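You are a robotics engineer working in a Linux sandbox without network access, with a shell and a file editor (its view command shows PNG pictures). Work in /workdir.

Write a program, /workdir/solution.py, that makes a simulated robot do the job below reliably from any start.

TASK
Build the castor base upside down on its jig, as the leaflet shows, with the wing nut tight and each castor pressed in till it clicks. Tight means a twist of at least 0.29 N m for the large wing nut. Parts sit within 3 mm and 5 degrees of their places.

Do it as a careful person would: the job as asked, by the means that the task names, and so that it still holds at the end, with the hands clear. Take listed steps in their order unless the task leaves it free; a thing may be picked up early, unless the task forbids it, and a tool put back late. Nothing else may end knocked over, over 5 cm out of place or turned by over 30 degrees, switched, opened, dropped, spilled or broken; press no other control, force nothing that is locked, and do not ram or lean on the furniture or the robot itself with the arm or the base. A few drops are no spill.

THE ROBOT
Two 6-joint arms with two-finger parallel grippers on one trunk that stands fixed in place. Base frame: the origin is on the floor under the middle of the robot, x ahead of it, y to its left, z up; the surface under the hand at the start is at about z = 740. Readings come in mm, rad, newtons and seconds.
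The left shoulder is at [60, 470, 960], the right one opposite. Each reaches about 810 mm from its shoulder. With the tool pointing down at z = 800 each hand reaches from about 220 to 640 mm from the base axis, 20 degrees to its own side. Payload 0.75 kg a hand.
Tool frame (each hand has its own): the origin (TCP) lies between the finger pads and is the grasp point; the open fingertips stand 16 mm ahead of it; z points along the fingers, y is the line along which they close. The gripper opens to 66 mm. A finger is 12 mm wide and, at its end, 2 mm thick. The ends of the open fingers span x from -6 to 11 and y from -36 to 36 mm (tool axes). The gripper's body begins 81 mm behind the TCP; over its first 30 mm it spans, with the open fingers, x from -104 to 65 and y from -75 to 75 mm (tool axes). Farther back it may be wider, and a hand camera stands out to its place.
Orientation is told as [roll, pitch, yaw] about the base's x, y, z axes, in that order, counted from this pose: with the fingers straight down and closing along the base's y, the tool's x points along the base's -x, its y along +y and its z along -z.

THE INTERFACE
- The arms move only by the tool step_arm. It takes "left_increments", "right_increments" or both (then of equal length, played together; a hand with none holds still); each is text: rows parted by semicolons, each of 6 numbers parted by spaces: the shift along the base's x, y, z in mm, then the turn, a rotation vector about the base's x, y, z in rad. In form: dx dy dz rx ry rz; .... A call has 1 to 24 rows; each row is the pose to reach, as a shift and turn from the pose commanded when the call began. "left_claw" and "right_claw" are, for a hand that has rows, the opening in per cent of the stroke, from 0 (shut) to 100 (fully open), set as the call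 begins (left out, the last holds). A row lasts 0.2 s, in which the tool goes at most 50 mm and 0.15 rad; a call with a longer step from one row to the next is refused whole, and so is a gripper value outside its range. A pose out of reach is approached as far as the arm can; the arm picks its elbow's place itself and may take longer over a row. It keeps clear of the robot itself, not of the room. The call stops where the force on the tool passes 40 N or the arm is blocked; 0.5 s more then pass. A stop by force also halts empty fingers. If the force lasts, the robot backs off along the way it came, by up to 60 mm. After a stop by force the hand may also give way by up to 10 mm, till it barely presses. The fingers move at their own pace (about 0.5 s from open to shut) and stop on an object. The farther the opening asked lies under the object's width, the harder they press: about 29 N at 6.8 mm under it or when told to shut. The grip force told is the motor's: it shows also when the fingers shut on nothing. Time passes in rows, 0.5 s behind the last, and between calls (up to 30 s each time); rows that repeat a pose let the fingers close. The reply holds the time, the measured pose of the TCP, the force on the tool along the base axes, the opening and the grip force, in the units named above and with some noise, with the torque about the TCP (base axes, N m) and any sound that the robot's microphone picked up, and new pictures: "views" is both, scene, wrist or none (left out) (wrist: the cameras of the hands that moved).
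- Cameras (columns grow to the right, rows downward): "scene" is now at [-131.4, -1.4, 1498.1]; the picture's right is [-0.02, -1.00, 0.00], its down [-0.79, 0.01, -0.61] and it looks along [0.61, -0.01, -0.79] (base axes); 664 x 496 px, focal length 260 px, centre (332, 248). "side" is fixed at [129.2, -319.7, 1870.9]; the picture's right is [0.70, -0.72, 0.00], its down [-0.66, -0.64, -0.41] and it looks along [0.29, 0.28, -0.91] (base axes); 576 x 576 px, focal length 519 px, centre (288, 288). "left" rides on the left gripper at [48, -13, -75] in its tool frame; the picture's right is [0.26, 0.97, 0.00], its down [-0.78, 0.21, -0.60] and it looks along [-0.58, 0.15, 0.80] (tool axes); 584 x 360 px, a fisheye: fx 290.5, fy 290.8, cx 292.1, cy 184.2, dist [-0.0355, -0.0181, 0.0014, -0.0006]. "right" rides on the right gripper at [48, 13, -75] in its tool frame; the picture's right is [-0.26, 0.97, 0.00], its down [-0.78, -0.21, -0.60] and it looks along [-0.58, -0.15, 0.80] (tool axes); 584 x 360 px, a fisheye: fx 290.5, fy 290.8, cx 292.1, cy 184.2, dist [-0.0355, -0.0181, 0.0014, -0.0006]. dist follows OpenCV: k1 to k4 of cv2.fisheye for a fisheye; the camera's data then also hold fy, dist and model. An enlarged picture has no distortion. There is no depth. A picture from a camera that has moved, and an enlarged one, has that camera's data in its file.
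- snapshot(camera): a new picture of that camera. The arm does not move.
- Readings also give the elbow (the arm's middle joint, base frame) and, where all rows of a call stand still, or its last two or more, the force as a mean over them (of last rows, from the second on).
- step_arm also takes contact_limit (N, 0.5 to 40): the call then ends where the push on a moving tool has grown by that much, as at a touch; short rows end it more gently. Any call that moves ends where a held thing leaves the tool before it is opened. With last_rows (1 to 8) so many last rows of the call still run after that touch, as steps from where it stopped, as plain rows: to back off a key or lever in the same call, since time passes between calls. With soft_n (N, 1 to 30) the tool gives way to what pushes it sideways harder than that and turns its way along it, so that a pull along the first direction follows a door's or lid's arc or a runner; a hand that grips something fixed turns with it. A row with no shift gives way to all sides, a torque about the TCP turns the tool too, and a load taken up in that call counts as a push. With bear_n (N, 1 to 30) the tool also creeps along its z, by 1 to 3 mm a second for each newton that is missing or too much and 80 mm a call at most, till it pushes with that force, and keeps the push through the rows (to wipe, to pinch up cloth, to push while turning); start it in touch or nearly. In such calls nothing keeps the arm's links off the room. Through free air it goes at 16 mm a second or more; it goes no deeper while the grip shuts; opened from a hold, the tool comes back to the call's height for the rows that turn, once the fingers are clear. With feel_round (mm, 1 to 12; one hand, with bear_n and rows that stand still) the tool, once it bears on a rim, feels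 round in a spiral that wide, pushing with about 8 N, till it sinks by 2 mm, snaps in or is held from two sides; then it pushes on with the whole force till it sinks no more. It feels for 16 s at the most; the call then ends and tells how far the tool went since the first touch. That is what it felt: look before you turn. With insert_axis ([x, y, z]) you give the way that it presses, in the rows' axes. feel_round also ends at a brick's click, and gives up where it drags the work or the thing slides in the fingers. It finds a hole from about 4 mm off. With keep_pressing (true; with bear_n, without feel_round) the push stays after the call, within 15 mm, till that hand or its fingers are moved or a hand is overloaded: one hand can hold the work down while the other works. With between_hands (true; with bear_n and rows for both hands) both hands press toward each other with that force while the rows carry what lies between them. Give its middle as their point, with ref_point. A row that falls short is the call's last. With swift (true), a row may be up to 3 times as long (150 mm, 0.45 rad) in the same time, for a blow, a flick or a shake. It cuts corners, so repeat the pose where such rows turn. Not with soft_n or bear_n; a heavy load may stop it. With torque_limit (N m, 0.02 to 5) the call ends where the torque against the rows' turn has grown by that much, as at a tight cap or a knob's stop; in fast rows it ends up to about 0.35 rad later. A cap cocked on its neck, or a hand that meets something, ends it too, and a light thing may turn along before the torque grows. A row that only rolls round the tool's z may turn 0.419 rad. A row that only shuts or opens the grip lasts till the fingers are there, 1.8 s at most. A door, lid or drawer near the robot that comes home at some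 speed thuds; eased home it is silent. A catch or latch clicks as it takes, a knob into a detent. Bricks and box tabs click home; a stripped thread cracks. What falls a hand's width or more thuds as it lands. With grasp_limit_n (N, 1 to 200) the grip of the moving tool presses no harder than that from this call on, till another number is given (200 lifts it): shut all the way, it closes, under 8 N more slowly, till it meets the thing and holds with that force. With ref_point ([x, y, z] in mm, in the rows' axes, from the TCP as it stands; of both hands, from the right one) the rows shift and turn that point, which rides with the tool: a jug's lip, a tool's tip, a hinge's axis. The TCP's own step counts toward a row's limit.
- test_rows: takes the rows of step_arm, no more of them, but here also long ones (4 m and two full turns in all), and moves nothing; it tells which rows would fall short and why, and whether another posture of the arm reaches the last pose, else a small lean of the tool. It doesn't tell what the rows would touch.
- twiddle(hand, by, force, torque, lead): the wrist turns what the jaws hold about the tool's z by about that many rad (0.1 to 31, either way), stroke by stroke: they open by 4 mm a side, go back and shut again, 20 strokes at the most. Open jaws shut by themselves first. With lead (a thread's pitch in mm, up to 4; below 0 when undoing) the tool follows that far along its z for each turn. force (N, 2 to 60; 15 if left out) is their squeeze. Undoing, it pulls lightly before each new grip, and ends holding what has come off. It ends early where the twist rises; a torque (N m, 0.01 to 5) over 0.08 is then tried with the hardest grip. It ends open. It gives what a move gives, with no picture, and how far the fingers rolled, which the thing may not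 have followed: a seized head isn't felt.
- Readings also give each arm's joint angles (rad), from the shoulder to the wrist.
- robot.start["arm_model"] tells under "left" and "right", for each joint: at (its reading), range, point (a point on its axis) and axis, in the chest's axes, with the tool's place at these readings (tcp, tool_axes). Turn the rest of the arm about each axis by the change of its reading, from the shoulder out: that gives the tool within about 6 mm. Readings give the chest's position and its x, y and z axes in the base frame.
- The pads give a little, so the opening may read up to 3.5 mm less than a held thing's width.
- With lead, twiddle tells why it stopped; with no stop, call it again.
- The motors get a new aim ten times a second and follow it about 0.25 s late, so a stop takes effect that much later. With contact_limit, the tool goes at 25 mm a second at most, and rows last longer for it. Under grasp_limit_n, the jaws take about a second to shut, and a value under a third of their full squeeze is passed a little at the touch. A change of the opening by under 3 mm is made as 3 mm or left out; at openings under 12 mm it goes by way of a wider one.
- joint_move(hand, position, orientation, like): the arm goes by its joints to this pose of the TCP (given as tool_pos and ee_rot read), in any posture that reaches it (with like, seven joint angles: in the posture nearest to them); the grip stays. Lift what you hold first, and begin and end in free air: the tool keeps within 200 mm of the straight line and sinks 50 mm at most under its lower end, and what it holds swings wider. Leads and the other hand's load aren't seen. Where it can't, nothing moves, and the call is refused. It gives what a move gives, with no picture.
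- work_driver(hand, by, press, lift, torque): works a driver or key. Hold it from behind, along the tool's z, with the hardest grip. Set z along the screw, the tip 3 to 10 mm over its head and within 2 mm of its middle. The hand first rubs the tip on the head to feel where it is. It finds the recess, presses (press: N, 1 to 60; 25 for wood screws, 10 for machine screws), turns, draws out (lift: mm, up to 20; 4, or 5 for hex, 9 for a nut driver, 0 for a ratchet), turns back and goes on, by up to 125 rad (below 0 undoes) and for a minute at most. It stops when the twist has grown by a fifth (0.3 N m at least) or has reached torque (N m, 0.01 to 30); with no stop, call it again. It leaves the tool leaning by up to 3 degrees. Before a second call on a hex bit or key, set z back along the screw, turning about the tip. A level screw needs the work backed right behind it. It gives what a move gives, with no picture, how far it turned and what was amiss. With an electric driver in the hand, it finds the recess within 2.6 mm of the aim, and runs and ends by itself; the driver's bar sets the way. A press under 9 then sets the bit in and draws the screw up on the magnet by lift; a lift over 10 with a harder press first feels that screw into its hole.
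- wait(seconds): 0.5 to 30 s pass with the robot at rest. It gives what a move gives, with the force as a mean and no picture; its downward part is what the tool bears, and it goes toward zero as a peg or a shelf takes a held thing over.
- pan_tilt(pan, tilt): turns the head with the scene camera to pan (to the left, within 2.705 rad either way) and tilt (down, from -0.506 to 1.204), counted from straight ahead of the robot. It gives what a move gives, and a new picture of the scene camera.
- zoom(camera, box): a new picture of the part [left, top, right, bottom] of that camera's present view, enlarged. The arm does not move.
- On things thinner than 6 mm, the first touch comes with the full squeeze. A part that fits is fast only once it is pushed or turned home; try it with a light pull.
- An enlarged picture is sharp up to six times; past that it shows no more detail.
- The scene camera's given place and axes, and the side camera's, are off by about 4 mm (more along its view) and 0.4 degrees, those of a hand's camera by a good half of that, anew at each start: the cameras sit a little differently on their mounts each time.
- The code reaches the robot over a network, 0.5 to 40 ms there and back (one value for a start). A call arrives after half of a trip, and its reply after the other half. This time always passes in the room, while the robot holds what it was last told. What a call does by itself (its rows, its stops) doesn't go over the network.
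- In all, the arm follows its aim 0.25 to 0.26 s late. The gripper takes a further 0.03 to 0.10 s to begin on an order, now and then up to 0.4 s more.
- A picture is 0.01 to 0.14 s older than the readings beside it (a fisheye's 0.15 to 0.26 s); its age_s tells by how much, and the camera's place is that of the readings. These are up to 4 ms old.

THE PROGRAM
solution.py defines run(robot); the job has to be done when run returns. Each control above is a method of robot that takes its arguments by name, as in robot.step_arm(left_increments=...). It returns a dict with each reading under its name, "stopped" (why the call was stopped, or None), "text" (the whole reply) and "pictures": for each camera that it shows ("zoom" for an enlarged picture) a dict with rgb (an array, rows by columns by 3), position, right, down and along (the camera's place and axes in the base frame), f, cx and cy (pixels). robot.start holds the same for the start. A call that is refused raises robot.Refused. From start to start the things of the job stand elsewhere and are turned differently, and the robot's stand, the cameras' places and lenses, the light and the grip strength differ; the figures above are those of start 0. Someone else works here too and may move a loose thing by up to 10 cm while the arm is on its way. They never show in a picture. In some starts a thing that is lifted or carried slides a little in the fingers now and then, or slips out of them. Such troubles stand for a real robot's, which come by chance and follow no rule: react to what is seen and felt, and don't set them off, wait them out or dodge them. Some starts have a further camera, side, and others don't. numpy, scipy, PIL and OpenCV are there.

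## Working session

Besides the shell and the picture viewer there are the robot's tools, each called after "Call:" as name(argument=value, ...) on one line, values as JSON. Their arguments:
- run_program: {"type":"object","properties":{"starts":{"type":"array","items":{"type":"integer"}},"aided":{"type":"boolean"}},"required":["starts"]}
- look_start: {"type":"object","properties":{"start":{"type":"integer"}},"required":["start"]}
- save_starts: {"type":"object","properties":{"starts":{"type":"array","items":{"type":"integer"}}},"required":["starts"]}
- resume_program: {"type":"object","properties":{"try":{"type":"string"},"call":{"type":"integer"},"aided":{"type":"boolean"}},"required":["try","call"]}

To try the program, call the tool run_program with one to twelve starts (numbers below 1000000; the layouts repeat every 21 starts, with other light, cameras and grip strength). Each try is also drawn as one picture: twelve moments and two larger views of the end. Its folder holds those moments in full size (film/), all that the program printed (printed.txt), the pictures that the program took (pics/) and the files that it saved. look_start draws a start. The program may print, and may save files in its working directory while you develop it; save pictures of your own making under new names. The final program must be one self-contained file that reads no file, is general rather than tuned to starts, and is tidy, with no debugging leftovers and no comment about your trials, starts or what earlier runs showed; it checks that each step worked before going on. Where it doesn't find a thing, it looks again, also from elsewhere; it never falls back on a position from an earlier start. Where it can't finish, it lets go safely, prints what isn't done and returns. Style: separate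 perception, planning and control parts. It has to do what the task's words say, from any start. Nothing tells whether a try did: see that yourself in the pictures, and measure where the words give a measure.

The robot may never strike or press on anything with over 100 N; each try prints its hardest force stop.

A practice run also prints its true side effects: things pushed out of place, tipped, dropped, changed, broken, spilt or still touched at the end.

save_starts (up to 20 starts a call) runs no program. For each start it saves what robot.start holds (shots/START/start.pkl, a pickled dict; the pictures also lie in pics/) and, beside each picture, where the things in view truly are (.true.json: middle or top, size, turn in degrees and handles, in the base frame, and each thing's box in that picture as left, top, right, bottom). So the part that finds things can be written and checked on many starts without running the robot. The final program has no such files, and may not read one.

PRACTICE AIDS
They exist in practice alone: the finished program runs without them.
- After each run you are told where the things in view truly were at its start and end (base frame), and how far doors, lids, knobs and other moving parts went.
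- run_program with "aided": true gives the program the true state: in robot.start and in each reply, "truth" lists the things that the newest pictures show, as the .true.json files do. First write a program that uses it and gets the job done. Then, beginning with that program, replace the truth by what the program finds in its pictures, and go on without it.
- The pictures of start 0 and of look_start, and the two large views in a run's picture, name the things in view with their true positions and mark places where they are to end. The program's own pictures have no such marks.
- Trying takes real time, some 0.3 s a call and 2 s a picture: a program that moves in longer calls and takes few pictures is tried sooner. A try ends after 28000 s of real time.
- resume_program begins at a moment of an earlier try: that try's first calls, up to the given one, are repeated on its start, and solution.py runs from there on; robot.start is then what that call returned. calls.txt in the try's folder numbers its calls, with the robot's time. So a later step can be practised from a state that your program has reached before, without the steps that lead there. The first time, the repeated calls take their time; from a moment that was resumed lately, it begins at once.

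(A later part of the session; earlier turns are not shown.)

```bash
cd /workdir && cat src/00_head.py src/90_job.py
```

```text
"""Builds the five-legged castor base upside down on its jig, in the leaflet's order.

Parts of the program: geometry, part models, perception, planning, control and the job itself.
Lengths are in mm and angles in rad; a pose is a 4 x 4 matrix in the robot's base frame.
"""
import contextlib
import dataclasses
import functools
import itertools
import math

import cv2
import numpy as np
from scipy.spatial import ConvexHull, KDTree
from scipy.spatial.transform import Rotation

# ======================================================================================
# Geometry
# ======================================================================================

EX, EY, EZ = np.eye(3)
DEG = math.pi / 180
GRAVITY = 9.81e-3                       # N m for each kg on a lever of 1 mm
DOWN = np.diag([-1.0, 1.0, -1.0])       # the tool's axes with the fingers straight down


def unit(v):
    v = np.asarray(v, float)
    return v / np.maximum(np.linalg.norm(v, axis=-1, keepdims=True), 1e-12)


def norm(v):
    return float(np.linalg.norm(v))


def wrap(angle):
    return (angle + math.pi) % (2 * math.pi) - math.pi


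def rot(vector):
    """The rotation matrix of a rotation vector."""
    return cv2.Rodrigues(np.array(vector, float))[0]


def rotvec(matrix):
    return Rotation.from_matrix(matrix[:3, :3]).as_rotvec()


def frame(rotation=np.eye(3), at=(0, 0, 0)):
    """A pose, or a stack of poses for a stack of rotations or places."""
    pose = np.zeros(np.broadcast_shapes(np.shape(rotation)[:-2], np.shape(at)[:-1]) + (4, 4))
    pose[..., :3, :3], pose[..., :3, 3], pose[..., 3, 3] = rotation, at, 1
    return pose


def shift(*xyz):
    return frame(at=xyz[0] if len(xyz) == 1 else xyz)


def turn(axis, angle):
    """The turn about an axis by an angle, or a stack of turns for an array of angles."""
    cross, angle = np.cross(np.eye(3), axis), np.asarray(angle)[..., None, None]
    return frame(np.eye(3) + np.sin(angle) * cross + (1 - np.cos(angle)) * (cross @ cross))


def inverse(pose):
    axes = np.swapaxes(pose[..., :3, :3], -1, -2)
    return frame(axes, -(axes @ pose[..., :3, 3:])[..., 0])


def apply(pose, points):
    """Points as they lie at a pose, or at each of a stack of poses."""
    turned = np.asarray(points, float) @ np.swapaxes(pose[..., :3, :3], -1, -2)
    return turned + (pose[..., None, :3, 3] if turned.ndim >= pose.ndim > 2 else pose[..., :3, 3])


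def turned_about(pose, point, axis, angle):
    """The pose, turned about an axis through a point; both are given in the base frame."""
    return shift(point) @ turn(axis, angle) @ shift(-np.asarray(point)) @ pose


def raised(pose, height):
    return shift(0, 0, height) @ pose


def lean(pose):
    """The angle between a pose's z and the vertical."""
    return angle_between(pose[:3, 2], EZ)


def heading(vector):
    return math.atan2(vector[1], vector[0])


def angle_between(a, b):
    return math.acos(float(np.clip(unit(a) @ unit(b), -1, 1)))


def swing(a, b):
    """The smallest rotation that takes direction a to direction b."""
    return rot(unit(np.cross(a, b)) * angle_between(a, b))


def twist(step):
    """The pose that a shift and a rotation vector (six numbers) stand for."""
    return frame(rot(step[3:]), step[:3])


def untwist(pose):
    return np.r_[pose[:3, 3], rotvec(pose)]


def difference(goal, pose):
    """The shift and rotation vector, along the base's axes, from pose to goal."""
    return np.r_[goal[:3, 3] - pose[:3, 3], rotvec(goal[:3, :3] @ pose[:3, :3].T)]


def stepped(pose, step):
    """The pose after a shift and a turn about its origin, both along the base's axes."""
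    return frame(rot(step[3:]) @ pose[:3, :3], pose[:3, 3] + step[:3])


def blend(a, b, share):
    return stepped(a, difference(b, a) * share)



# ======================================================================================
# The job
# ======================================================================================

class Job:
    """Works through the leaflet, one checked step at a time."""

    STEPS, TROUBLES = 120, 20       # after so many the job is given up

    def __init__(self, rig):
        self.rig = rig
        for arm in rig.arms:
            arm.sync()
            arm.follow([arm.chain.solve(park_pose(arm.chain))], arm.STROKE)
        hub = find_hub(rig.head_view()) or find_hub(rig.head_view())
        if hub is None:
            raise Trouble("the hub on its jig is not to be seen")
        self.worker = Worker(rig, Scene(hub))
        self.worker.calibrate()
        self.scene, self.planner = self.worker.scene, self.worker.planner
        self.scene.start()
        self.surveyed = None        # the stage in which the head last looked over the work top
        self.steps = self.troubles = self.searches = 0
        self.returns = 0            # the pushes so far to turn the hub back as it stood
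        self.upset = False

    def run(self):
        while self.steps < self.STEPS and self.troubles < self.TROUBLES:
            self.steps += 1
            try:
                if not self.step():
                    return
            except Replan:
                continue
            except Mislaid as mislaid:
                self.planner.hints.append(mislaid.body.centre)
                self.surveyed = None
            except Trouble as trouble:
                print(f"Trying again: {trouble}.")
                self.troubles, self.upset, self.surveyed = self.troubles + 1, True, None

    def step(self):
        """Does the next thing that is to be done; tells whether there was any."""
        scene, worker = self.scene, self.worker
        shape = scene.next_shape()
        stage = {BUSH: "bushes", CASTOR: "castors", None: "end"}.get(shape, "base")
        if self.upset:
            worker.recover()
            self.upset = False
        elif (NUT, 0) in scene.fitted and not scene.tight and self.surveyed:
            worker.tighten()
        elif self.surveyed != stage:
            worker.survey()
            self.surveyed = stage
        elif shape is not None:
            return self.fit_one(shape)
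        elif abs(scene.turned) > 2.5 * DEG and self.returns < 8:
            self.returns += 1
            self.turn_hub(-scene.turned)
        else:
            worker.park()
            return False
        return True

    def fit_one(self, shape):
        """Takes a step toward fitting one part of a kind; tells whether there is hope of finding one."""
        scene, planner = self.scene, self.planner
        bodies = self.find(shape)
        if not bodies:
            scene.phantoms, self.surveyed, self.searches = [], None, self.searches + 1
            return self.searches < 3
        sitting = [body for body in scene.riders() if body.shape is shape]
        blocking = scene.in_the_way() if shape is LEG else []
        others = [body for body in blocking if body not in bodies]
        if sitting and (move := planner.fitting_move(sitting)):
            self.worker.carry_out(move)
        elif others:
            self.clear(others[0])
        elif angle := planner.hub_turn(bodies):
            self.turn_hub(angle)
        else:
            bodies = blocking or bodies
            self.carry_out(planner.fitting_move(bodies) or self.uncover(bodies), bodies)
        return True

    def uncover(self, bodies):
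        """Turns the legs out of the way to one of some parts; gives a move that takes it, or None."""
        choice = self.planner.freeing_turn(bodies)
        if choice is None:
            return None
        body, angle = choice
        self.worker.turn_hub(angle)
        return self.planner.fitting_move([body]) or self.planner.clearing_move(body)

    def find(self, shape):
        """The loose parts of a kind. If none is known, the hands' cameras search the work top."""
        for point in self.planner.search_points():
            if any(body.shape is shape for body in self.scene.loose):
                break
            self.worker.inspect(point, shape)
        return [body for body in self.scene.loose if body.shape is shape]

    def turn_hub(self, angle):
        blocking = [body for body in self.scene.in_the_way() if body not in self.scene.riders()]
        if blocking:
            self.clear(blocking[0])
        else:
            self.worker.turn_hub(angle)

    def clear(self, body):
        self.carry_out(self.planner.clearing_move(body) or self.planner.freeing_move([body]), [body])

    def carry_out(self, move, bodies):
        """Makes a move. If there is none for some parts, they are to be found and measured anew."""
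        if move is None:
            for body in bodies:
                self.scene.forget(body)
                self.planner.hints.append(body.centre)
            raise Trouble(f"no way was found to take the {bodies[0].shape.name}")
        self.worker.carry_out(move)

    def undone(self):
        """What is still to do, in words."""
        counts = {shape.name: len(self.scene.empty(shape)) for shape in FITTINGS}
        return ([f"{count} x {name} not fitted" for name, count in counts.items() if count]
                + ["wing nut not tight"] * (not self.scene.tight))

    def stand_down(self):
        """Leaves the hands empty and clear of the work."""
        for attempt in range(4):
            with contextlib.suppress(Trouble):
                for arm in self.rig.arms:
                    if arm.load and attempt >= 2:
                        self.worker.let_go(arm)
                self.worker.recover()
                self.worker.park()
                return


def run(robot):
    try:
        job = Job(Rig(robot))
    except Trouble as trouble:
        print(f"Nothing is built: {trouble}.")
        return
    job.run()
    job.stand_down()
    print("Not done: " + "; ".join(job.undone()) + "." if job.undone() else "The castor base is built.")
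```

```bash
cd /workdir && cat src/22_search.py src/23_survey.py
```

```text
BINS, SAMPLES, NEUTRAL = 8, 96, 70      # edge directions; samples of a sketch; a hidden edge's score


def sketch(shape, eye):
    """A fixed number of the edge samples that an eye in the shape's frame sees."""
    sight = eye - shape.middle
    distance = math.sqrt(sight @ sight)
    key = (*(sight * 9 / distance).round(), round(math.log(distance)))
    if key not in shape.sketches:
        places, tangents, _ = shape.facing(eye)
        seen = np.flatnonzero(~hidden(eye, places, [(shape, np.eye(4))]))
        chosen = seen[np.linspace(0, len(seen) - 1, SAMPLES).astype(int)]
        shape.sketches[key] = np.c_[places[chosen], tangents[chosen]]
    return shape.sketches[key]


def outlined(view, clouds, grow=0):
    """The pixels within the outline of any of some clouds of points."""
    mask = np.zeros(view.size[::-1], np.uint8)
    for points in clouds:
        outline = cv2.convexHull(view.project(points).clip(-9000, 9000).round().astype(np.int32))
        cv2.fillConvexPoly(mask, outline, 1)
        if grow:
            cv2.polylines(mask, [outline], True, 1, 2 * grow)
    return mask > 0


def silhouette(view, bodies, grow=0):
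    return outlined(view, [apply(b.pose, s.points) for b in bodies for s in b.shape.solids], grow)


def round_kernel(radius):
    return cv2.getStructuringElement(cv2.MORPH_ELLIPSE, (2 * radius + 1,) * 2)


class EdgeMap:
    """How well each pixel of a view lies on an edge, for each direction that the edge may have.

    The coarse layers forgive a miss of SLACK pixels, the fine ones of about one.
    """

    SLACK = 4

    def __init__(self, view):
        self.view, fine, coarse = view, [], []
        for angle in np.arange(BINS) * math.pi / BINS:
            x, y = math.cos(angle), math.sin(angle)
            mix = np.array([[4 * x * x - 3, 8 * x * y, 4 * y * y - 3]], np.float32)
            energy = np.maximum(cv2.transform(view.tensor(1.2), mix), 0)
            across = np.zeros((3, 3), np.uint8)
            across[1, 1] = across[1 + round(y), 1 + round(x)] = across[1 - round(y), 1 - round(x)] = 1
            energy *= energy >= cv2.dilate(energy, across)
            ridges = (energy / (energy + (1.2 * FAINT) ** 2) * 255).astype(np.uint8)
            near = cv2.dilate(ridges, round_kernel(1))
            fine.append(np.maximum(near, cv2.dilate(ridges, round_kernel(2)) // 2))
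            coarse.append(cv2.dilate(ridges, round_kernel(self.SLACK)))
        self.fine, self.coarse = np.array(fine), np.array(coarse)

    def blank(self, mask):
        self.fine[:, mask] = self.coarse[:, mask] = NEUTRAL

    def erase(self, body):
        """Takes out a body's own edges, but not those of what may lie on it."""
        places, tangents, _ = visible_edges(self.view, body)
        pixels, normals, local = edge_pixels(self.view, body, places, tangents)
        along = normals[:, ::-1] * [1, -1] * self.view.f / local[:, 2:] * body.shape.step * 0.6
        strokes = np.stack([pixels - along, pixels + along], 1).round().astype(np.int32)
        for k in range(BINS):
            near = abs(normals @ [math.cos(k * math.pi / BINS), math.sin(k * math.pi / BINS)]) > 0.8
            for layer, width in ((self.fine[k], 5), (self.coarse[k], 2 * self.SLACK + 2)):
                mask = cv2.polylines(np.zeros_like(layer), strokes[near], False, 1, width)
                np.minimum(layer, NEUTRAL, out=layer, where=mask > 0)

    def scores(self, layers, shape, poses, offsets):
        """How well the shape matches at each pose (rows) when shifted by each offset (pixels)."""
        view = self.view
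        relative = inverse(view.camera.pose) @ poses
        eyes = -np.einsum("tab,ta->tb", relative[:, :3, :3], relative[:, :3, 3])
        samples = np.array([sketch(shape, eye) for eye in eyes])
        axes = relative[:, :3, :3].transpose(0, 2, 1)
        local, along = samples[..., :3] @ axes + relative[:, None, :3, 3], samples[..., 3:] @ axes
        flat = (local[..., :2] / np.maximum(local[..., 2:], 1)).clip(-2, 2)
        way = along[..., :2] - flat * along[..., 2:]
        bins = (np.arctan2(way[..., 0], -way[..., 1]) / math.pi * BINS).round().astype(int) % BINS
        pixels = (flat * view.f + view.centre).round().astype(int)
        low = pixels.min((0, 1)) + offsets.min(0)
        size = pixels.max((0, 1)) + offsets.max(0) - low + 1
        window = np.full((BINS, size[1], size[0]), NEUTRAL, np.uint8)
        a, b = np.clip(low, 0, view.size), np.clip(low + size, 0, view.size)
        if (b > a).all():
            window[:, a[1] - low[1]:b[1] - low[1], a[0] - low[0]:b[0] - low[0]] = (
                layers[:, a[1]:b[1], a[0]:b[0]])
        starts = (bins * size[1] + pixels[..., 1] - low[1]) * size[0] + pixels[..., 0] - low[0]
        steps, window = offsets[:, 1] * size[0] + offsets[:, 0], window.ravel()
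        return np.array([window.take(start[:, None] + steps).sum(0, np.uint16)
                         for start in starts]) / (255.0 * SAMPLES)

    def placed(self, shape, rests, pixel, level):
        """The rests, on a level, moved so that the shape's middle shows at a pixel."""
        poses, middles = rests.copy(), rests[:, :3, :3] @ shape.middle + rests[:, :3, 3]
        pixels = np.broadcast_to(pixel, (len(rests), 2))
        poses[:, :3, 3] += self.view.on_level(pixels, level + middles[:, 2:]) - middles
        return poses

    def search(self, shape, rests, region, count, level=TABLE):
        """The best matches with the shape's middle in a region: for each, its score and poses.

        rests are the poses that the shape may have over the origin of its support.
        """
        stride, found = self.SLACK + 1, []
        spots = np.argwhere(region[::stride, ::stride])[:, ::-1] * stride
        tiles = spots // round(0.1 * self.view.f) @ [1, 1000]
        for tile in np.unique(tiles):
            own = spots[tiles == tile]
            anchor = own.mean(0).round().astype(int)
            scores = self.scores(self.coarse, shape, self.placed(shape, rests, anchor, level), own - anchor)
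            best = scores.max(0)
            while best.max() > 0.5:
                k = best.argmax()
                near = np.linalg.norm(own - own[k], axis=1) < 2.5 * stride
                found.append((best[k], own[k], rests[np.argsort(-scores[:, near].max(1))[:10]]))
                best[near] = 0
        found.sort(key=lambda match: -match[0])
        matches = [self.sharpen(shape, likely, spot, level) for _, spot, likely in found[:count]]
        return sorted(matches, key=lambda match: -match[0])

    def sharpen(self, shape, rests, spot, level):
        """The best score in the fine layers near a spot, and the few poses that come close to it."""
        scale = self.view.f / norm(self.view.on_level(spot, level) - self.view.camera.pose[:3, 3])
        spins = np.array([0, -1, 1, -2, 2]) * 2.5 / (shape.radius * scale)
        rests = np.concatenate([turn(EZ, spin) @ rests for spin in spins])
        offsets = np.argwhere(round_kernel(11)) - 11
        scores = self.scores(self.fine, shape, self.placed(shape, rests, spot, level), offsets)
        best = scores.max(1).reshape(len(spins), -1)
        order = np.argsort(-best.max(0))[:3]
        order = order[best.max(0)[order] > best.max() - 0.04]
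        chosen = best.argmax(0)[order] * best.shape[1] + order
        return best.max(), self.placed(shape, rests[chosen], spot + offsets[scores[chosen].argmax(1)], level)


def resting(shape, ups, turns, symmetry=1):
    """The poses of a shape on a level support: each of its directions in ups on top, at each turn."""
    poses = []
    for up in map(unit, ups):
        level = swing(up, EZ) if up[2] > -0.999 else rot(EX * math.pi)
        height = -(shape.points @ up).min()
        poses += [frame(rot(EZ * k * 2 * math.pi / turns / symmetry) @ level, height * EZ)
                  for k in range(turns)]
    return np.array(poses)


def stitch(pictures):
    """One picture out of enlarged parts of the same camera's view."""
    f = pictures[0]["f"]
    boxes = np.array([np.r_[-p["cx"], -p["cy"], np.shape(p["rgb"])[1] - p["cx"],
                            np.shape(p["rgb"])[0] - p["cy"]] * f / p["f"] for p in pictures])
    low = boxes[:, :2].min(0) + 2
    size = (boxes[:, 2:].max(0) - 2 - low).astype(int)
    rgb = np.zeros((size[1], size[0], 3), np.uint8)
    for picture, box in zip(pictures, boxes):
        scale = f / picture["f"]
        cv2.warpAffine(np.ascontiguousarray(picture["rgb"]),
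                       np.c_[np.eye(2) * scale, box[:2] - low + (scale - 1) / 2],
                       tuple(size), rgb, cv2.INTER_LINEAR, cv2.BORDER_TRANSPARENT)
    return dict(pictures[0], rgb=rgb, cx=-low[0], cy=-low[1])


class Colours:
    """A view's colours, as they differ from that of the bare work top round the jig."""

    def __init__(self, view, centre):
        colour = np.log(cv2.GaussianBlur(view.rgb.astype(np.float32), (0, 0), 2) + 10)
        smooth = view.tensor(2.0)[..., ::2].sum(2) < FAINT ** 2
        spots = tuple(self.samples(view, centre).astype(int).T[::-1])
        usual = self.commonest(colour[spots][smooth[spots]] if smooth[spots].any() else colour[spots])
        colour -= usual
        self.light, self.warmth = colour.mean(2), colour[..., 0] - colour[..., 2]
        tint = np.linalg.norm(colour - self.light[..., None], axis=2) / max(norm(usual - usual.mean()), 0.08)
        patches = cv2.connectedComponents((smooth & (tint < 1.1)).astype(np.uint8), connectivity=4)[1]
        area, plain = np.bincount(patches.ravel()), smooth & (tint < 0.7)
        self.shaded = (tint < 0.9) & (self.light > -0.9) & (self.light < 0.2)
        tint, light = (np.bincount(patches.ravel(), part.ravel()) / np.maximum(area, 1) for part in (tint, self.light))
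        bare = (area > 300) & (tint < 0.55) & (light > -0.6) & (light < 0.25) & (np.arange(len(area)) > 0)
        self.bare = bare[patches]
        broad = cv2.morphologyEx((self.bare & plain).astype(np.uint8), cv2.MORPH_OPEN, round_kernel(8))
        count, patches = cv2.connectedComponents(broad)
        self.top = (np.bincount(patches[spots], minlength=count) > 3)[patches] & (broad > 0)

    @staticmethod
    def samples(view, centre):
        """Pixels of the work top to both sides of the jig; many of them show it bare."""
        places = np.array(list(itertools.product(range(-220, 301, 20), range(-560, 561, 20), [0])))
        pixels = view.project(centre + places[np.hypot(places[:, 0].clip(None, 0), places[:, 1]) > 235])
        return pixels[view.contains(pixels)]

    @staticmethod
    def commonest(colours):
        hues = colours - 0.85 * colours.mean(1, keepdims=True)
        alike = np.linalg.norm(hues[:, None] - hues, axis=-1) < 0.06
        return np.median(colours[alike[alike.sum(1).argmax()]], 0)

    def like(self, shape):
        """The pixels that have a colour which a part may have."""
        darkest, lightest, coldest, warmest = TONES[shape]
        return ((self.light > darkest) & (self.light < lightest) & ~self.bare
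                & (self.warmth > coldest) & (self.warmth < warmest))


def all_round(count):
    """Directions that are spread evenly over the sphere."""
    rise = (np.arange(count) + 0.5) / count * 2 - 1
    angles = np.arange(count) * math.pi * (3 - math.sqrt(5))
    return np.c_[np.sqrt(1 - rise ** 2)[:, None] * np.c_[np.cos(angles), np.sin(angles)], rise]


def pitched(step):
    """Directions all round in a shape's x-z plane."""
    return [(math.sin(angle * DEG), 0, math.cos(angle * DEG)) for angle in range(0, 360, step)]


TONES = {LEG: (-3, 3, -0.3, 0.5), DISC: (-1, 1, 0.65, 3), CASTOR: (-3, -0.25, -0.1, 0.5),
         WASHER: (-0.3, 1, 0, 0.6), BUSH: (-0.25, 3, 0.05, 0.6), NUT: (-1, 1, -0.3, 0.6)}
USUAL_RESTS = {     # in the order of the search: large parts first
    LEG: resting(LEG, [EZ], 72), DISC: resting(DISC, [EZ], 1), CASTOR: resting(CASTOR, [EY, -EY], 24),
    WASHER: resting(WASHER, [EZ], 1), BUSH: np.r_[resting(BUSH, [EZ, -EZ], 1), resting(BUSH, [(1, 0, 0.2)], 18)],
    NUT: resting(NUT, [EZ], 12, 2)}
ODD_RESTS = {
    LEG: resting(LEG, [EY, -EY, (0.07, 0, -1), (0.15, 0, 1), (-0.15, 0, 1)], 72),
    DISC: resting(DISC, [(0.2, 0, 1), (0.4, 0, 1), (0.36, 0, -1), -EZ], 12),
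    CASTOR: resting(CASTOR, [*pitched(15), *all_round(40)], 18),
    BUSH: resting(BUSH, pitched(20)[1:9], 18), NUT: resting(NUT, all_round(40), 14),
    WASHER: resting(WASHER, [(0.3, 0, 1), (0.7, 0, 1)], 10)}
LOOK_ALIKES = {     # turns of a part that leave most of its outline as it is
    CASTOR: [shift(AXLE) @ turn(EY, k * 15 * DEG) @ turn(EZ, flip) @ shift(-AXLE)
             for k in range(24) for flip in (0, math.pi)]}
FIXTURE_RESTS = {RACK: resting(RACK, [EZ], 120, 2), PEG_BOARD: resting(PEG_BOARD, [EZ], 120, 2),
                 STAND: resting(STAND, [EZ], 8, 4), LEAFLET: turn(EZ, np.arange(-24, 25) * DEG)}


def observe(view, shape, pose, spread, covers=(), reach=0, widths=(5, 3, 2, 1.3, 1, 1)):
    """A shape fitted to a view, from a pose that may be off by reach, among some other bodies."""
    body, others = Body(pose, spread, shape), view.covers
    view.covers = others + [(cover.shape, cover.pose, False) for cover in covers]
    if reach:
        depth = apply(inverse(view.camera.pose) @ pose, shape.middle)[2]
        offset, _ = best_offset(view, [body], reach * view.f / depth)
        body.pose = shift(view.camera.pose[:3, :2] @ offset * depth / view.f) @ pose
    fit([(view, [body])], widths)
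    view.covers = others
    return body


def best_of(bodies):
    return max(bodies, key=lambda body: body.evidence)


def locate(view, shape, poses, spread, covers, reach):
    """The best fit from the first of some poses or, if that is poor, from any of them; or None."""
    covers = [body for body in covers if norm(body.centre - poses[0][:3, 3]) < body.shape.radius + 170]
    widths = (8, 5, 3, 2, 1.3, 1, 1)
    fits = [observe(view, shape, poses[0], spread, covers),
            observe(view, shape, poses[0], spread, covers, reach, widths)]
    if best_of(fits).support < 0.64:
        fits += [observe(view, shape, pose, spread, covers, reach, widths) for pose in poses[1:]]
    body = best_of(fits)
    return body if body.support > 0.5 and body.seen > 20 else None


def find_hub(view):
    """The hub on its jig, anywhere before the robot, or None."""
    box = np.array(list(itertools.product((350, 720), (-300, 300), [TABLE + 45])))
    matches = EdgeMap(view).search(HUB, resting(HUB, [EZ], 12, 5), outlined(view, [box]), 6)
    hubs = [observe(view, HUB, pose, level_spread(pose, 8, 8, 0.007, 0.2), widths=(8, 5, 3, 2, 1.3, 1, 1))
            for _, poses in matches[:2] for pose in poses[:1]]
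    if not hubs or best_of(hubs).support < 0.55:
        return None
    pose = best_of(hubs).pose
    place = view.on_level(view.project(pose[:3, 3]), TABLE)
    return Body(frame(rot(EZ * heading(pose[:, 0])), place), shape=HUB)


class Survey:
    """What one view of the work top shows, apart from the things that are known already."""

    def __init__(self, edges, supports, known, region, colours, phantoms):
        """Parts may lie on the supports, but not on the other known things. Phantoms are not found again."""
        self.view, self.edges, self.colours = edges.view, edges, colours
        self.eye = self.view.camera.pose[:3, 3]
        self.phantoms = [body for body in phantoms if norm(body.found_from - self.eye) < 30]
        self.known, self.found, self.region = supports + known, [], region.copy()
        for body in self.known:
            self.explain(body, body in supports)

    def explain(self, body, support=False):
        """Takes a thing out of the search; the leaflet with the parts that are drawn on it."""
        if body.shape is LEAFLET:
            self.region &= ~silhouette(self.view, [body])
        if not support and body.shape is not DISC:
            mask = silhouette(self.view, [body], 2)
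            self.edges.blank(mask)
            self.region &= ~mask
        elif len(body.shape.edges):
            self.edges.erase(body)

    def fixtures(self):
        behind = self.known[0].pose[:3, 3] + list(itertools.product((250, 450), (-200, 200), [LEAFLET.middle[2]]))
        for shape, rests in FIXTURE_RESTS.items():
            region = outlined(self.view, [behind]) if shape is LEAFLET else self.region
            matches = self.edges.search(shape, rests, region, 12)
            bodies = [observe(self.view, shape, poses[0], level_spread(poses[0], 5, 1, 0.004, 0.05),
                              widths=(3, 2, 1.3, 1)) for _, poses in matches[:3]]
            if bodies and best_of(bodies).support > 0.5:
                self.known.append(best_of(bodies))
                self.explain(self.known[-1], True)
        return [body for body in self.known if body.shape in FIXTURE_RESTS]

    def strange(self):
        """The pixels that show neither the bare work top nor a thing that is known."""
        return ~self.colours.bare & ~silhouette(self.view, self.known + self.found, 12)

    def parts(self, wanted):
        """Finds up to so many loose parts of each shape, first in their usual rests, then in any."""
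        for rests, least in ((USUAL_RESTS, 0.6), (ODD_RESTS, 0.48)):
            for shape, count in wanted.items():
                missing = count - sum(body.shape is shape for body in self.found)
                if missing > 0:
                    self.look_for(shape, rests[shape] if rests is USUAL_RESTS
                                  else np.r_[USUAL_RESTS[shape], rests[shape]], missing, least)
        return self.found

    def likely_region(self, shape, like):
        """Where a part's middle may be: among pixels of its colour, but not on some broad thing."""
        if shape is LEG:
            return self.region & like
        scale = self.view.f / norm(self.eye - self.known[0].centre)
        broad = cv2.morphologyEx(self.strange().astype(np.uint8), cv2.MORPH_OPEN,
                                 np.ones((round(30 * scale), round(200 * scale)), np.uint8))
        like = like & self.region & (broad == 0)
        return self.region & (cv2.blur(like.astype(np.float32), (round(shape.radius * 0.7 * scale),) * 2) > 0.25)

    def look_for(self, shape, rests, count, least):
        floor, like = Relief(self.known + self.found).widened(-3), self.colours.like(shape)
        matches = self.edges.search(shape, rests, self.likely_region(shape, like), 30 + 8 * count)
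        matches = [(score, poses, apply(poses[0], shape.middle)) for score, poses in matches if score > 0.45]
        bodies = []
        while matches and len(bodies) < count + 8 and sum(b.support > 0.62 for b in bodies) < count:
            score, _, place = matches[0]
            same = [norm(other - place) < min(30, shape.radius) for _, _, other in matches]
            rivals = [pose for (other, poses, _), near in zip(matches, same) if near and other > score - 0.06
                      for pose in poses]
            matches = [match for match, near in zip(matches, same) if not near]
            bodies.append(self.examine(shape, rivals[:8], floor))
            if not self.credible(bodies[-1], like):
                bodies[-1].support = 0.0
        for body in sorted(bodies, key=lambda body: 0.2 * self.share(self.colours.shaded, body) - body.support):
            column, row = self.view.project(body.centre).clip(0, self.view.size - 1).astype(int)
            if count > 0 and body.support > least and self.region[row, column]:
                body.found_from = self.eye
                self.found.append(body)
                self.explain(body)
                count -= 1

    def share(self, mask, body):
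        """How much of a body's outline some pixels fill."""
        return mask[silhouette(self.view, [body])].mean()

    def credible(self, body, like):
        """Whether a fit has the colour of its part, and has not led astray before."""
        return (self.share(like, body) >= 0.4 and not any(
            other.shape is body.shape and norm(other.centre - body.centre) < 10 for other in self.phantoms))

    def examine(self, shape, poses, floor):
        """The best fit from some matches, and from the turns of that fit that look much like it."""
        covers = self.known + self.found
        body = best_of(self.settled(shape, pose, floor, covers) for pose in poses)
        if shape in LOOK_ALIKES and body.support > 0.42:
            turned = [observe(self.view, shape, body.pose @ change, None, covers, widths=(1.5,))
                      for change in LOOK_ALIKES[shape]]
            turned.sort(key=lambda other: -other.evidence)
            body = best_of([body] + [self.settled(shape, other.pose, floor, covers) for other in turned[:3]])
        return body

    def settled(self, shape, pose, floor, covers):
        """Fits a match, once it is moved along its ray till it lies on what is under it."""
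        ray = self.eye - apply(pose, shape.middle)
        moves = np.outer(np.arange(-30, 90), ray / ray[2])
        points = apply(pose, shape.points) + moves[:, None]
        clear = (points[..., 2] - floor[Relief.cells(points)]).min(1) > -0.8
        pose = shift(moves[clear.argmax()]) @ pose
        return observe(self.view, shape, pose, level_spread(pose, 4, 1.5, 0.06, 0.2), covers,
                       widths=(3, 2, 1.3, 1, 1))
```

```bash
cd /workdir && cat src/24_scene.py src/25_observer.py
```

```text
@dataclasses.dataclass
class Load:
    """A part in a hand, and the grip that it was taken with."""

    shape: Shape
    origin: np.ndarray          # the pose that it was taken from
    held: np.ndarray            # its pose in the tool's frame
    width: float
    opening: float
    presses: bool


class Scene:
    """What is known about the work top: the hub, the parts that are fitted or loose, and the rest."""

    SWEEP = 213.0               # how far from the hub the fitted legs reach

    def __init__(self, hub):
        self.hub = hub
        self.fitted = {}        # by (shape, slot): the part's pose in the hub's frame
        self.tight = False
        self.loose, self.fixtures = [], []
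        self.phantoms = []      # the finds that have come to nothing
        self.top = None         # the corners of the work top, as far as it was seen
        self.home = self.tall = self.ground = None
        self.start()

    def start(self):
        """Takes the hub's pose as the one that it stands at by itself."""
        self.home = heading(self.hub.pose[:, 0])
        self.tall = Relief([self.jig]).height
        self.tall[Relief.grid()[..., 0] < 205] = TABLE + 100        # the robot's own stand
        self.ground = self.tall.copy()                              # with things of unknown kind

    @property
    def centre(self):
        return self.hub.pose[:3, 3]

    @property
    def jig(self):
        return Body(shift(self.centre), shape=JIG)

    @property
    def turned(self):
        """How far the hub is turned from the way that it stood at first."""
        return wrap(heading(self.hub.pose[:, 0]) - self.home)

    def turn_hub(self, angle):
        self.hub.pose = self.hub.pose @ turn(EZ, angle)

    def turn_toward(self, leg, slot):
        """The turn of the hub that would bring a slot's socket to that of a leg's pose."""
        return wrap(heading(apply(leg, EX * SOCKET) - self.centre) - heading(self.hub.pose[:, 0]) - slot * 72 * DEG)

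    def assembly(self, without=()):
        return [self.hub] + [Body(self.hub.pose @ pose, shape=key[0])
                             for key, pose in self.fitted.items() if key not in without]

    def empty(self, shape):
        """The slots that still lack a kind of part."""
        return [slot for slot in range(FITTINGS[shape].count) if (shape, slot) not in self.fitted]

    def slot_near(self, body):
        """The empty slot that a loose part seems to sit in, or None."""
        tip = FITTINGS[body.shape].tip
        misses = {slot: apply(body.pose, tip) - apply(self.hub.pose @ seat_pose(body.shape, slot), tip)
                  for slot in self.empty(body.shape)}
        return next((slot for slot, miss in misses.items() if norm(miss[:2]) < 20 and abs(miss[2]) < 9), None)

    def riders(self):
        """The loose parts that seem to sit in a seat."""
        return [body for body in self.loose if self.slot_near(body) is not None]

    def seat_like(self, body, slot):
        """A slot's seat, turned about its z as a part is."""
        seat = self.hub.pose @ seat_pose(body.shape, slot)
        return seat @ turn(EZ, heading((inverse(seat) @ body.pose)[:, 0]) * (FITTINGS[body.shape].spins > 1))

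    def adopt(self, body, slot):
        """Counts a loose part as fitted."""
        self.loose.remove(body)
        self.fitted[body.shape, slot] = inverse(self.hub.pose) @ self.seat_like(body, slot)

    def forget(self, body):
        """Stops believing in a loose part."""
        self.loose.remove(body)
        if body.found_from is not None:
            self.phantoms.append(body)

    def next_shape(self):
        """The first kind of part in the leaflet's order that is not all in yet, or None."""
        return next((shape for shape in FITTINGS if self.empty(shape)), None)

    def missing(self):
        """How many parts of each kind are neither fitted nor known to lie somewhere."""
        return {shape: len(self.empty(shape)) - sum(body.shape is shape for body in self.loose)
                for shape in USUAL_RESTS}

    def in_the_way(self):
        """The loose parts that a fitted leg may run into."""
        clouds = [apply(body.pose, body.shape.cloud) - self.centre for body in self.loose]
        return [body for body, cloud in zip(self.loose, clouds)
                if ((np.hypot(*cloud.T[:2]) < self.SWEEP) & (cloud[:, 2] > SLOT_FLOOR - 3)).any()]

    def lying_on(self, body):
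        """The loose parts that lie on or over another."""
        top, found = Relief([body]).widened(-2), []
        for other in self.loose:
            cloud = apply(other.pose, other.shape.cloud)
            under = top[Relief.cells(cloud)]
            if other is not body and ((under > TABLE + 1) & (cloud[:, 2] > under + 1)).sum() > 2:
                if other.centre[2] > body.centre[2]:
                    found.append(other)
        return found


def spun(pose, point, angles):
    """A pose turned about the vertical through a point, by each of some angles in degrees."""
    return turned_about(pose, point, EZ, np.array(angles) * DEG)


def cocked(seat):
    """The poses of a washer that has caught on the stud's tip, over its seat."""
    return raised(seat, 8) @ turn(EZ, np.arange(8) * 45 * DEG) @ turn(EY, 24 * DEG)


def is_seated(body, seat, across):
    """Whether a part is down in a seat whose place is known to within across."""
    tip = FITTINGS[body.shape].tip
    miss = apply(body.pose, tip) - apply(seat, tip)
    loosely = body.shape in (NUT, CASTOR)       # these two go the last of the way later
    return (norm(miss[:2]) < across and abs(miss[2]) < (3.5 if loosely else 2.0)
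            and lean(body.pose) < (7 if loosely else 3.5) * DEG)


class Observer:
    """Keeps a scene up to date from pictures."""

    def __init__(self, scene):
        self.scene, self.head = scene, None

    def overview(self, view):
        """Takes in the head's view of the whole work top; gives the fitted parts that it does not show."""
        scene, first = self.scene, self.head is None
        if first:
            view.camera = Body(view.told, [4, 4, 10, 0.007, 0.007, 0.007])
            aim_camera(view, [scene.hub], 30)
            fit([(view, [scene.hub])], (8, 5, 3, 2, 1.3, 1, 1))
            self.head = Body(view.camera.pose)
        view.camera = self.head
        edges, colours = EdgeMap(view), Colours(view, scene.centre)
        if first:
            outline = cv2.convexHull(np.argwhere(colours.top)[:, ::-1].astype(np.int32))
            scene.top = view.on_level(outline[:, 0], TABLE)
        self.find_turn(edges)
        scene.loose = [body for body in scene.loose if self.may_be_there(view, body)]
        doubted = self.check_seats(view)
        within = np.array(list(itertools.product((200, 840), (-800, 700), [TABLE + 10])))
        survey = self.survey(edges, colours, outlined(view, [scene.top]) & outlined(view, [within]))
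        if first:
            scene.fixtures = survey.fixtures()
        scene.loose += survey.parts(scene.missing())
        heights = self.unknown_heights(view, survey.strange(), colours.shaded)
        if first:
            scene.tall = np.maximum(scene.tall, np.where(heights > TABLE + 120, heights, 0))
        scene.ground = np.maximum(scene.tall, np.where(heights > TABLE + 120, 0, heights))
        return doubted

    def close_view(self, view, shape):
        """Searches a wide view from a hand's camera for the missing parts of a kind."""
        scene, edges = self.scene, EdgeMap(view)
        if len(Colours.samples(view, scene.centre)) < 20:
            return
        fingers = silhouette(view, [Body(view.camera.pose @ pose, shape=shape) for shape, pose, _ in view.covers], 4)
        edges.blank(fingers)
        pixels = np.moveaxis(np.indices(view.size[::-1])[::-1], 0, -1)
        near = np.linalg.norm(view.on_level(pixels, TABLE) - view.camera.pose[:3, 3], axis=-1) < 420
        survey = self.survey(edges, Colours(view, scene.centre), near & ~fingers)
        for body in survey.parts({shape: scene.missing()[shape]}):
            scene.loose.append(body)
            close = np.linalg.norm(Relief.grid() - body.centre, axis=-1) < body.shape.radius + 50
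            scene.ground[close] = scene.tall[close]

    def survey(self, edges, colours, region):
        """A search of a view for loose parts that are not known yet."""
        scene = self.scene
        flat = [body for body in scene.assembly() if body.shape in (HUB, LEG, DISC)]
        rest = [body for body in scene.assembly() if body.shape not in (HUB, LEG, DISC)]
        region = region & (cv2.erode(colours.bare.astype(np.uint8), round_kernel(6)) == 0)
        return Survey(edges, [*flat, scene.jig, *scene.fixtures], rest + scene.loose, region, colours,
                      scene.phantoms)

    def covers(self, *without):
        """All the bodies of the scene but some loose ones and some (shape, slot)."""
        scene = self.scene
        return [scene.jig, *scene.assembly(without), *scene.fixtures,
                *(body for body in scene.loose if body not in without)]

    def may_be_there(self, view, body):
        """Whether the view shows a loose part where it was, or could not show it."""
        seen = observe(view, body.shape, body.pose, level_spread(body.pose, 2, 1, 0.02, 0.04), self.covers(body))
        return seen.support > 0.5 or seen.seen < 0.15 * len(body.shape.edges)

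    def find_turn(self, edges):
        """Finds how the hub is turned, from its legs if it has any."""
        scene, view = self.scene, edges.view
        legs = {slot: pose for (shape, slot), pose in scene.fitted.items() if shape is LEG}
        turns = np.arange(-180, 180) * DEG
        hubs, still = scene.hub.pose @ turn(EZ, turns), np.zeros((1, 2), int)
        scores = [edges.scores(edges.coarse, LEG, hubs @ pose, still) for pose in legs.values()]
        scores = np.mean(scores or [edges.scores(edges.fine, HUB, hubs, still)], 0)[:, 0]
        scene.turn_hub(turns[np.argmax(scores - 0.1 * abs(turns))])
        misses = []
        for slot, pose in legs.items():
            pose = scene.hub.pose @ pose
            leg = observe(view, LEG, pose, level_spread(pose, 3, 0.5, 0.005, 0.03), self.covers((LEG, slot)))
            if leg.support > 0.5:
                misses.append(scene.turn_toward(leg.pose, slot))
        if misses:
            scene.turn_hub(np.mean(misses))

    def check_seats(self, view):
        """Takes the parts that lie in an empty seat as loose; gives the fitted ones that seem to be gone."""
        scene, order, doubted = self.scene, list(FITTINGS), []
        for shape, slot in [(shape, slot) for shape in order for slot in range(FITTINGS[shape].count)]:
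            key, later = (shape, slot), order[order.index(shape) + 1:]
            if key in scene.fitted and shape is not NUT and any(other[0] in later for other in scene.fitted):
                continue
            if key in scene.fitted:
                body = self.in_seat(view, shape, slot)
                if body.support < 0.35 and body.seen > 30:
                    doubted.append(key)
            elif shape is scene.next_shape() and scene.missing()[shape] > 0:
                body = self.in_seat(view, shape, slot)
                if body.support > 0.6 and all(norm(body.centre - other.centre) > 10 for other in scene.loose):
                    scene.loose.append(body)
        return doubted

    def confirm(self, view, shape, slot):
        """Whether a picture from a hand's camera shows a fitted part in its seat."""
        self.find_support(view, shape, slot, self.scene.hub.pose @ support_pose(shape, slot))
        return self.in_seat(view, shape, slot).support > 0.45

    def in_seat(self, view, shape, slot):
        """The best fit of a part at a seat, in any turn that it may have there."""
        seat = self.scene.hub.pose @ self.scene.fitted.get((shape, slot), seat_pose(shape, slot))
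        spread, covers = level_spread(seat, 2.5, 3 if shape is NUT else 1, 0.02, 0.1), self.covers((shape, slot))
        body = observe(view, shape, seat, spread, covers, 4)
        if body.support < 0.6 and shape in (NUT, CASTOR):
            body = best_of(observe(view, shape, pose, spread, covers, 5)
                           for pose in spun(seat, seat[:3, 3], range(0, 360, 20)))
        elif body.support < 0.6 and shape is WASHER:
            body = best_of(observe(view, shape, pose, level_spread(pose, 2.5, 2, 0.15, 0.1), covers, 4)
                           for pose in [seat, *cocked(seat)])
        return body

    def unknown_heights(self, view, strange, shaded):
        """How high a thing may stand on each cell, if all of it is to show in the strange pixels."""
        cores = cv2.morphologyEx((strange & ~shaded).astype(np.uint8), cv2.MORPH_OPEN, round_kernel(6))
        strange = cv2.dilate(cores, np.ones((71, 71), np.uint8)) & strange
        strange = cv2.morphologyEx(strange, cv2.MORPH_OPEN, round_kernel(7))
        strange = cv2.morphologyEx(strange, cv2.MORPH_CLOSE, round_kernel(12)) > 0
        grid, heights = Relief.grid(), np.full(Relief.SIZE, TABLE, np.float32)
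        alive = Relief.within(self.scene.top, 10) & view.contains(view.project(grid))
        for rise in range(0, 300, 6):
            pixels = view.project(grid[alive] + rise * EZ)
            columns, rows = pixels.clip(0, view.size - 1).astype(int).T
            alive[alive] = strange[rows, columns]
            heights[alive] = TABLE + rise + 6
        return heights

    def refine(self, view, body):
        """Fits a loose part anew from a close picture; tells whether it is still there."""
        seen = locate(view, body.shape, spun(body.pose, body.centre, (0, 14, -14, 28, -28)),
                      level_spread(body.pose, 4, 1.5, 0.06, 0.15), self.covers(body), 12)
        if seen:
            body.pose = seen.pose
        return bool(seen)

    def find_load(self, view, tool, load):
        """Fits a held part anew, which may have slid or swung between the fingers; gives its body or None."""
        pad = inverse(load.held) @ shift(PAD)
        carry = np.kron(np.eye(2), pad[:3, :3])
        carry[:3, 3:] = np.cross(np.eye(3), pad[:3, 3]) @ pad[:3, :3]
        spread = carry @ np.diag(np.square([2, 0.5, 2, 0.03, 0.12, 0.03])) @ carry.T
        poses = tool @ turned_about(load.held, PAD, EY, np.array([0, 8, -8, 18, -18, 30, -30]) * DEG)
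        body = locate(view, load.shape, poses, spread, self.covers(), 8)
        if body:
            steady = observe(view, load.shape, poses[0], spread / 16, self.covers(), widths=(3, 2, 1.3, 1, 1))
            body = steady if steady.evidence > 0.9 * body.evidence else body
            load.held = inverse(tool) @ body.pose
        return body

    def find_hub(self, view, pose, covers=()):
        """The hub's pose as a hand's camera sees it, or None. Its turn is kept, where it shows."""
        scene, spin = self.scene, 0.001 if (DISC, 0) in self.scene.fitted else 0.04
        hub = locate(view, HUB, spun(pose, pose[:3, 3], (0, 6, -6) if spin > 0.01 else (0,)),
                     level_spread(pose, 2, 1, 0.004, spin), [*scene.assembly()[1:], *covers], 4)
        if hub:
            scene.turn_hub(wrap(heading(hub.pose[:, 0]) - heading(scene.hub.pose[:, 0])))
        return hub and hub.pose

    def find_leg(self, view, pose, slot, covers=(), doubt=3.0):
        """A fitted leg's pose as a hand's camera sees it, or None. The hub's turn is set by it."""
        scene = self.scene
        leg = locate(view, BUSHED_LEG if (BUSH, slot) in scene.fitted else LEG,
                     spun(pose, scene.centre, (0, 5, -5, 10, -10) if doubt > 2 else (0,)),
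                     level_spread(pose, doubt, 1, 0.004, doubt / 100),
                     [*scene.assembly([(LEG, slot), (BUSH, slot)]), *covers], 4 * doubt)
        if leg:
            scene.turn_hub(scene.turn_toward(leg.pose, slot))
        return leg and leg.pose

    def find_support(self, view, shape, slot, pose, covers=(), doubt=3.0):
        """The frame that a seat is given in, as a hand's camera sees it near a pose; or None."""
        if FITTINGS[shape].support is LEG:
            return self.find_leg(view, pose, slot, covers, doubt)
        hub = self.find_hub(view, pose @ inverse(support_pose(shape, slot)), covers)
        return None if hub is None else hub @ support_pose(shape, slot)

    def seated_slot(self, view, body):
        """The empty slot that a loose part is seen to sit in, or None."""
        slot = self.scene.slot_near(body)
        if slot is not None:
            support = self.scene.hub.pose @ support_pose(body.shape, slot)
            support = self.find_support(view, body.shape, slot, support, [body])
            if support is not None and is_seated(body, support @ FITTINGS[body.shape].seat, 3.0):
                return slot
        return None

    def find_released(self, view, body):
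        """Fits a part that was let go just over its pose; tells whether it has come to rest there."""
        poses = [raised(body.pose, height) for height in (0, 4, 10, 18)]
        seen = locate(view, body.shape, poses, level_spread(body.pose, 1.5, 4, 0.04, 0.08), self.covers(body), 5)
        if seen:
            body.pose = seen.pose
        return bool(seen) or self.refine(view, body)

    def find_nut(self, view):
        """The nut's height over the washer, or None. Its pose is kept in the scene."""
        scene = self.scene
        disc, nut = (scene.hub.pose @ scene.fitted[shape, 0] for shape in (DISC, NUT))
        seen = locate(view, DISC, [disc], level_spread(disc, 2, 1, 0.004, 0.001), [Body(nut, shape=NUT)], 3)
        if not seen:
            return None
        offset = shift(seen.pose[:3, 3] - disc[:3, 3])
        body = best_of(observe(view, NUT, pose, level_spread(nut, 0.7, 2, 0.01, 0.2), widths=(8, 5, 3, 2, 1.3, 1, 1))
                       for pose in offset @ nut @ turn(EZ, np.arange(8) * math.pi / 8))
        if body.support < 0.5:
            return None
        height = (inverse(seen.pose) @ body.pose)[2, 3]
        own = turn(EZ, heading(body.pose[:, 0]) - heading(scene.hub.pose[:, 0]))
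        scene.fitted[NUT, 0] = raised(own, HUB_TOP + height)
        return height - DISC_TOP - WASHER_TOP
```

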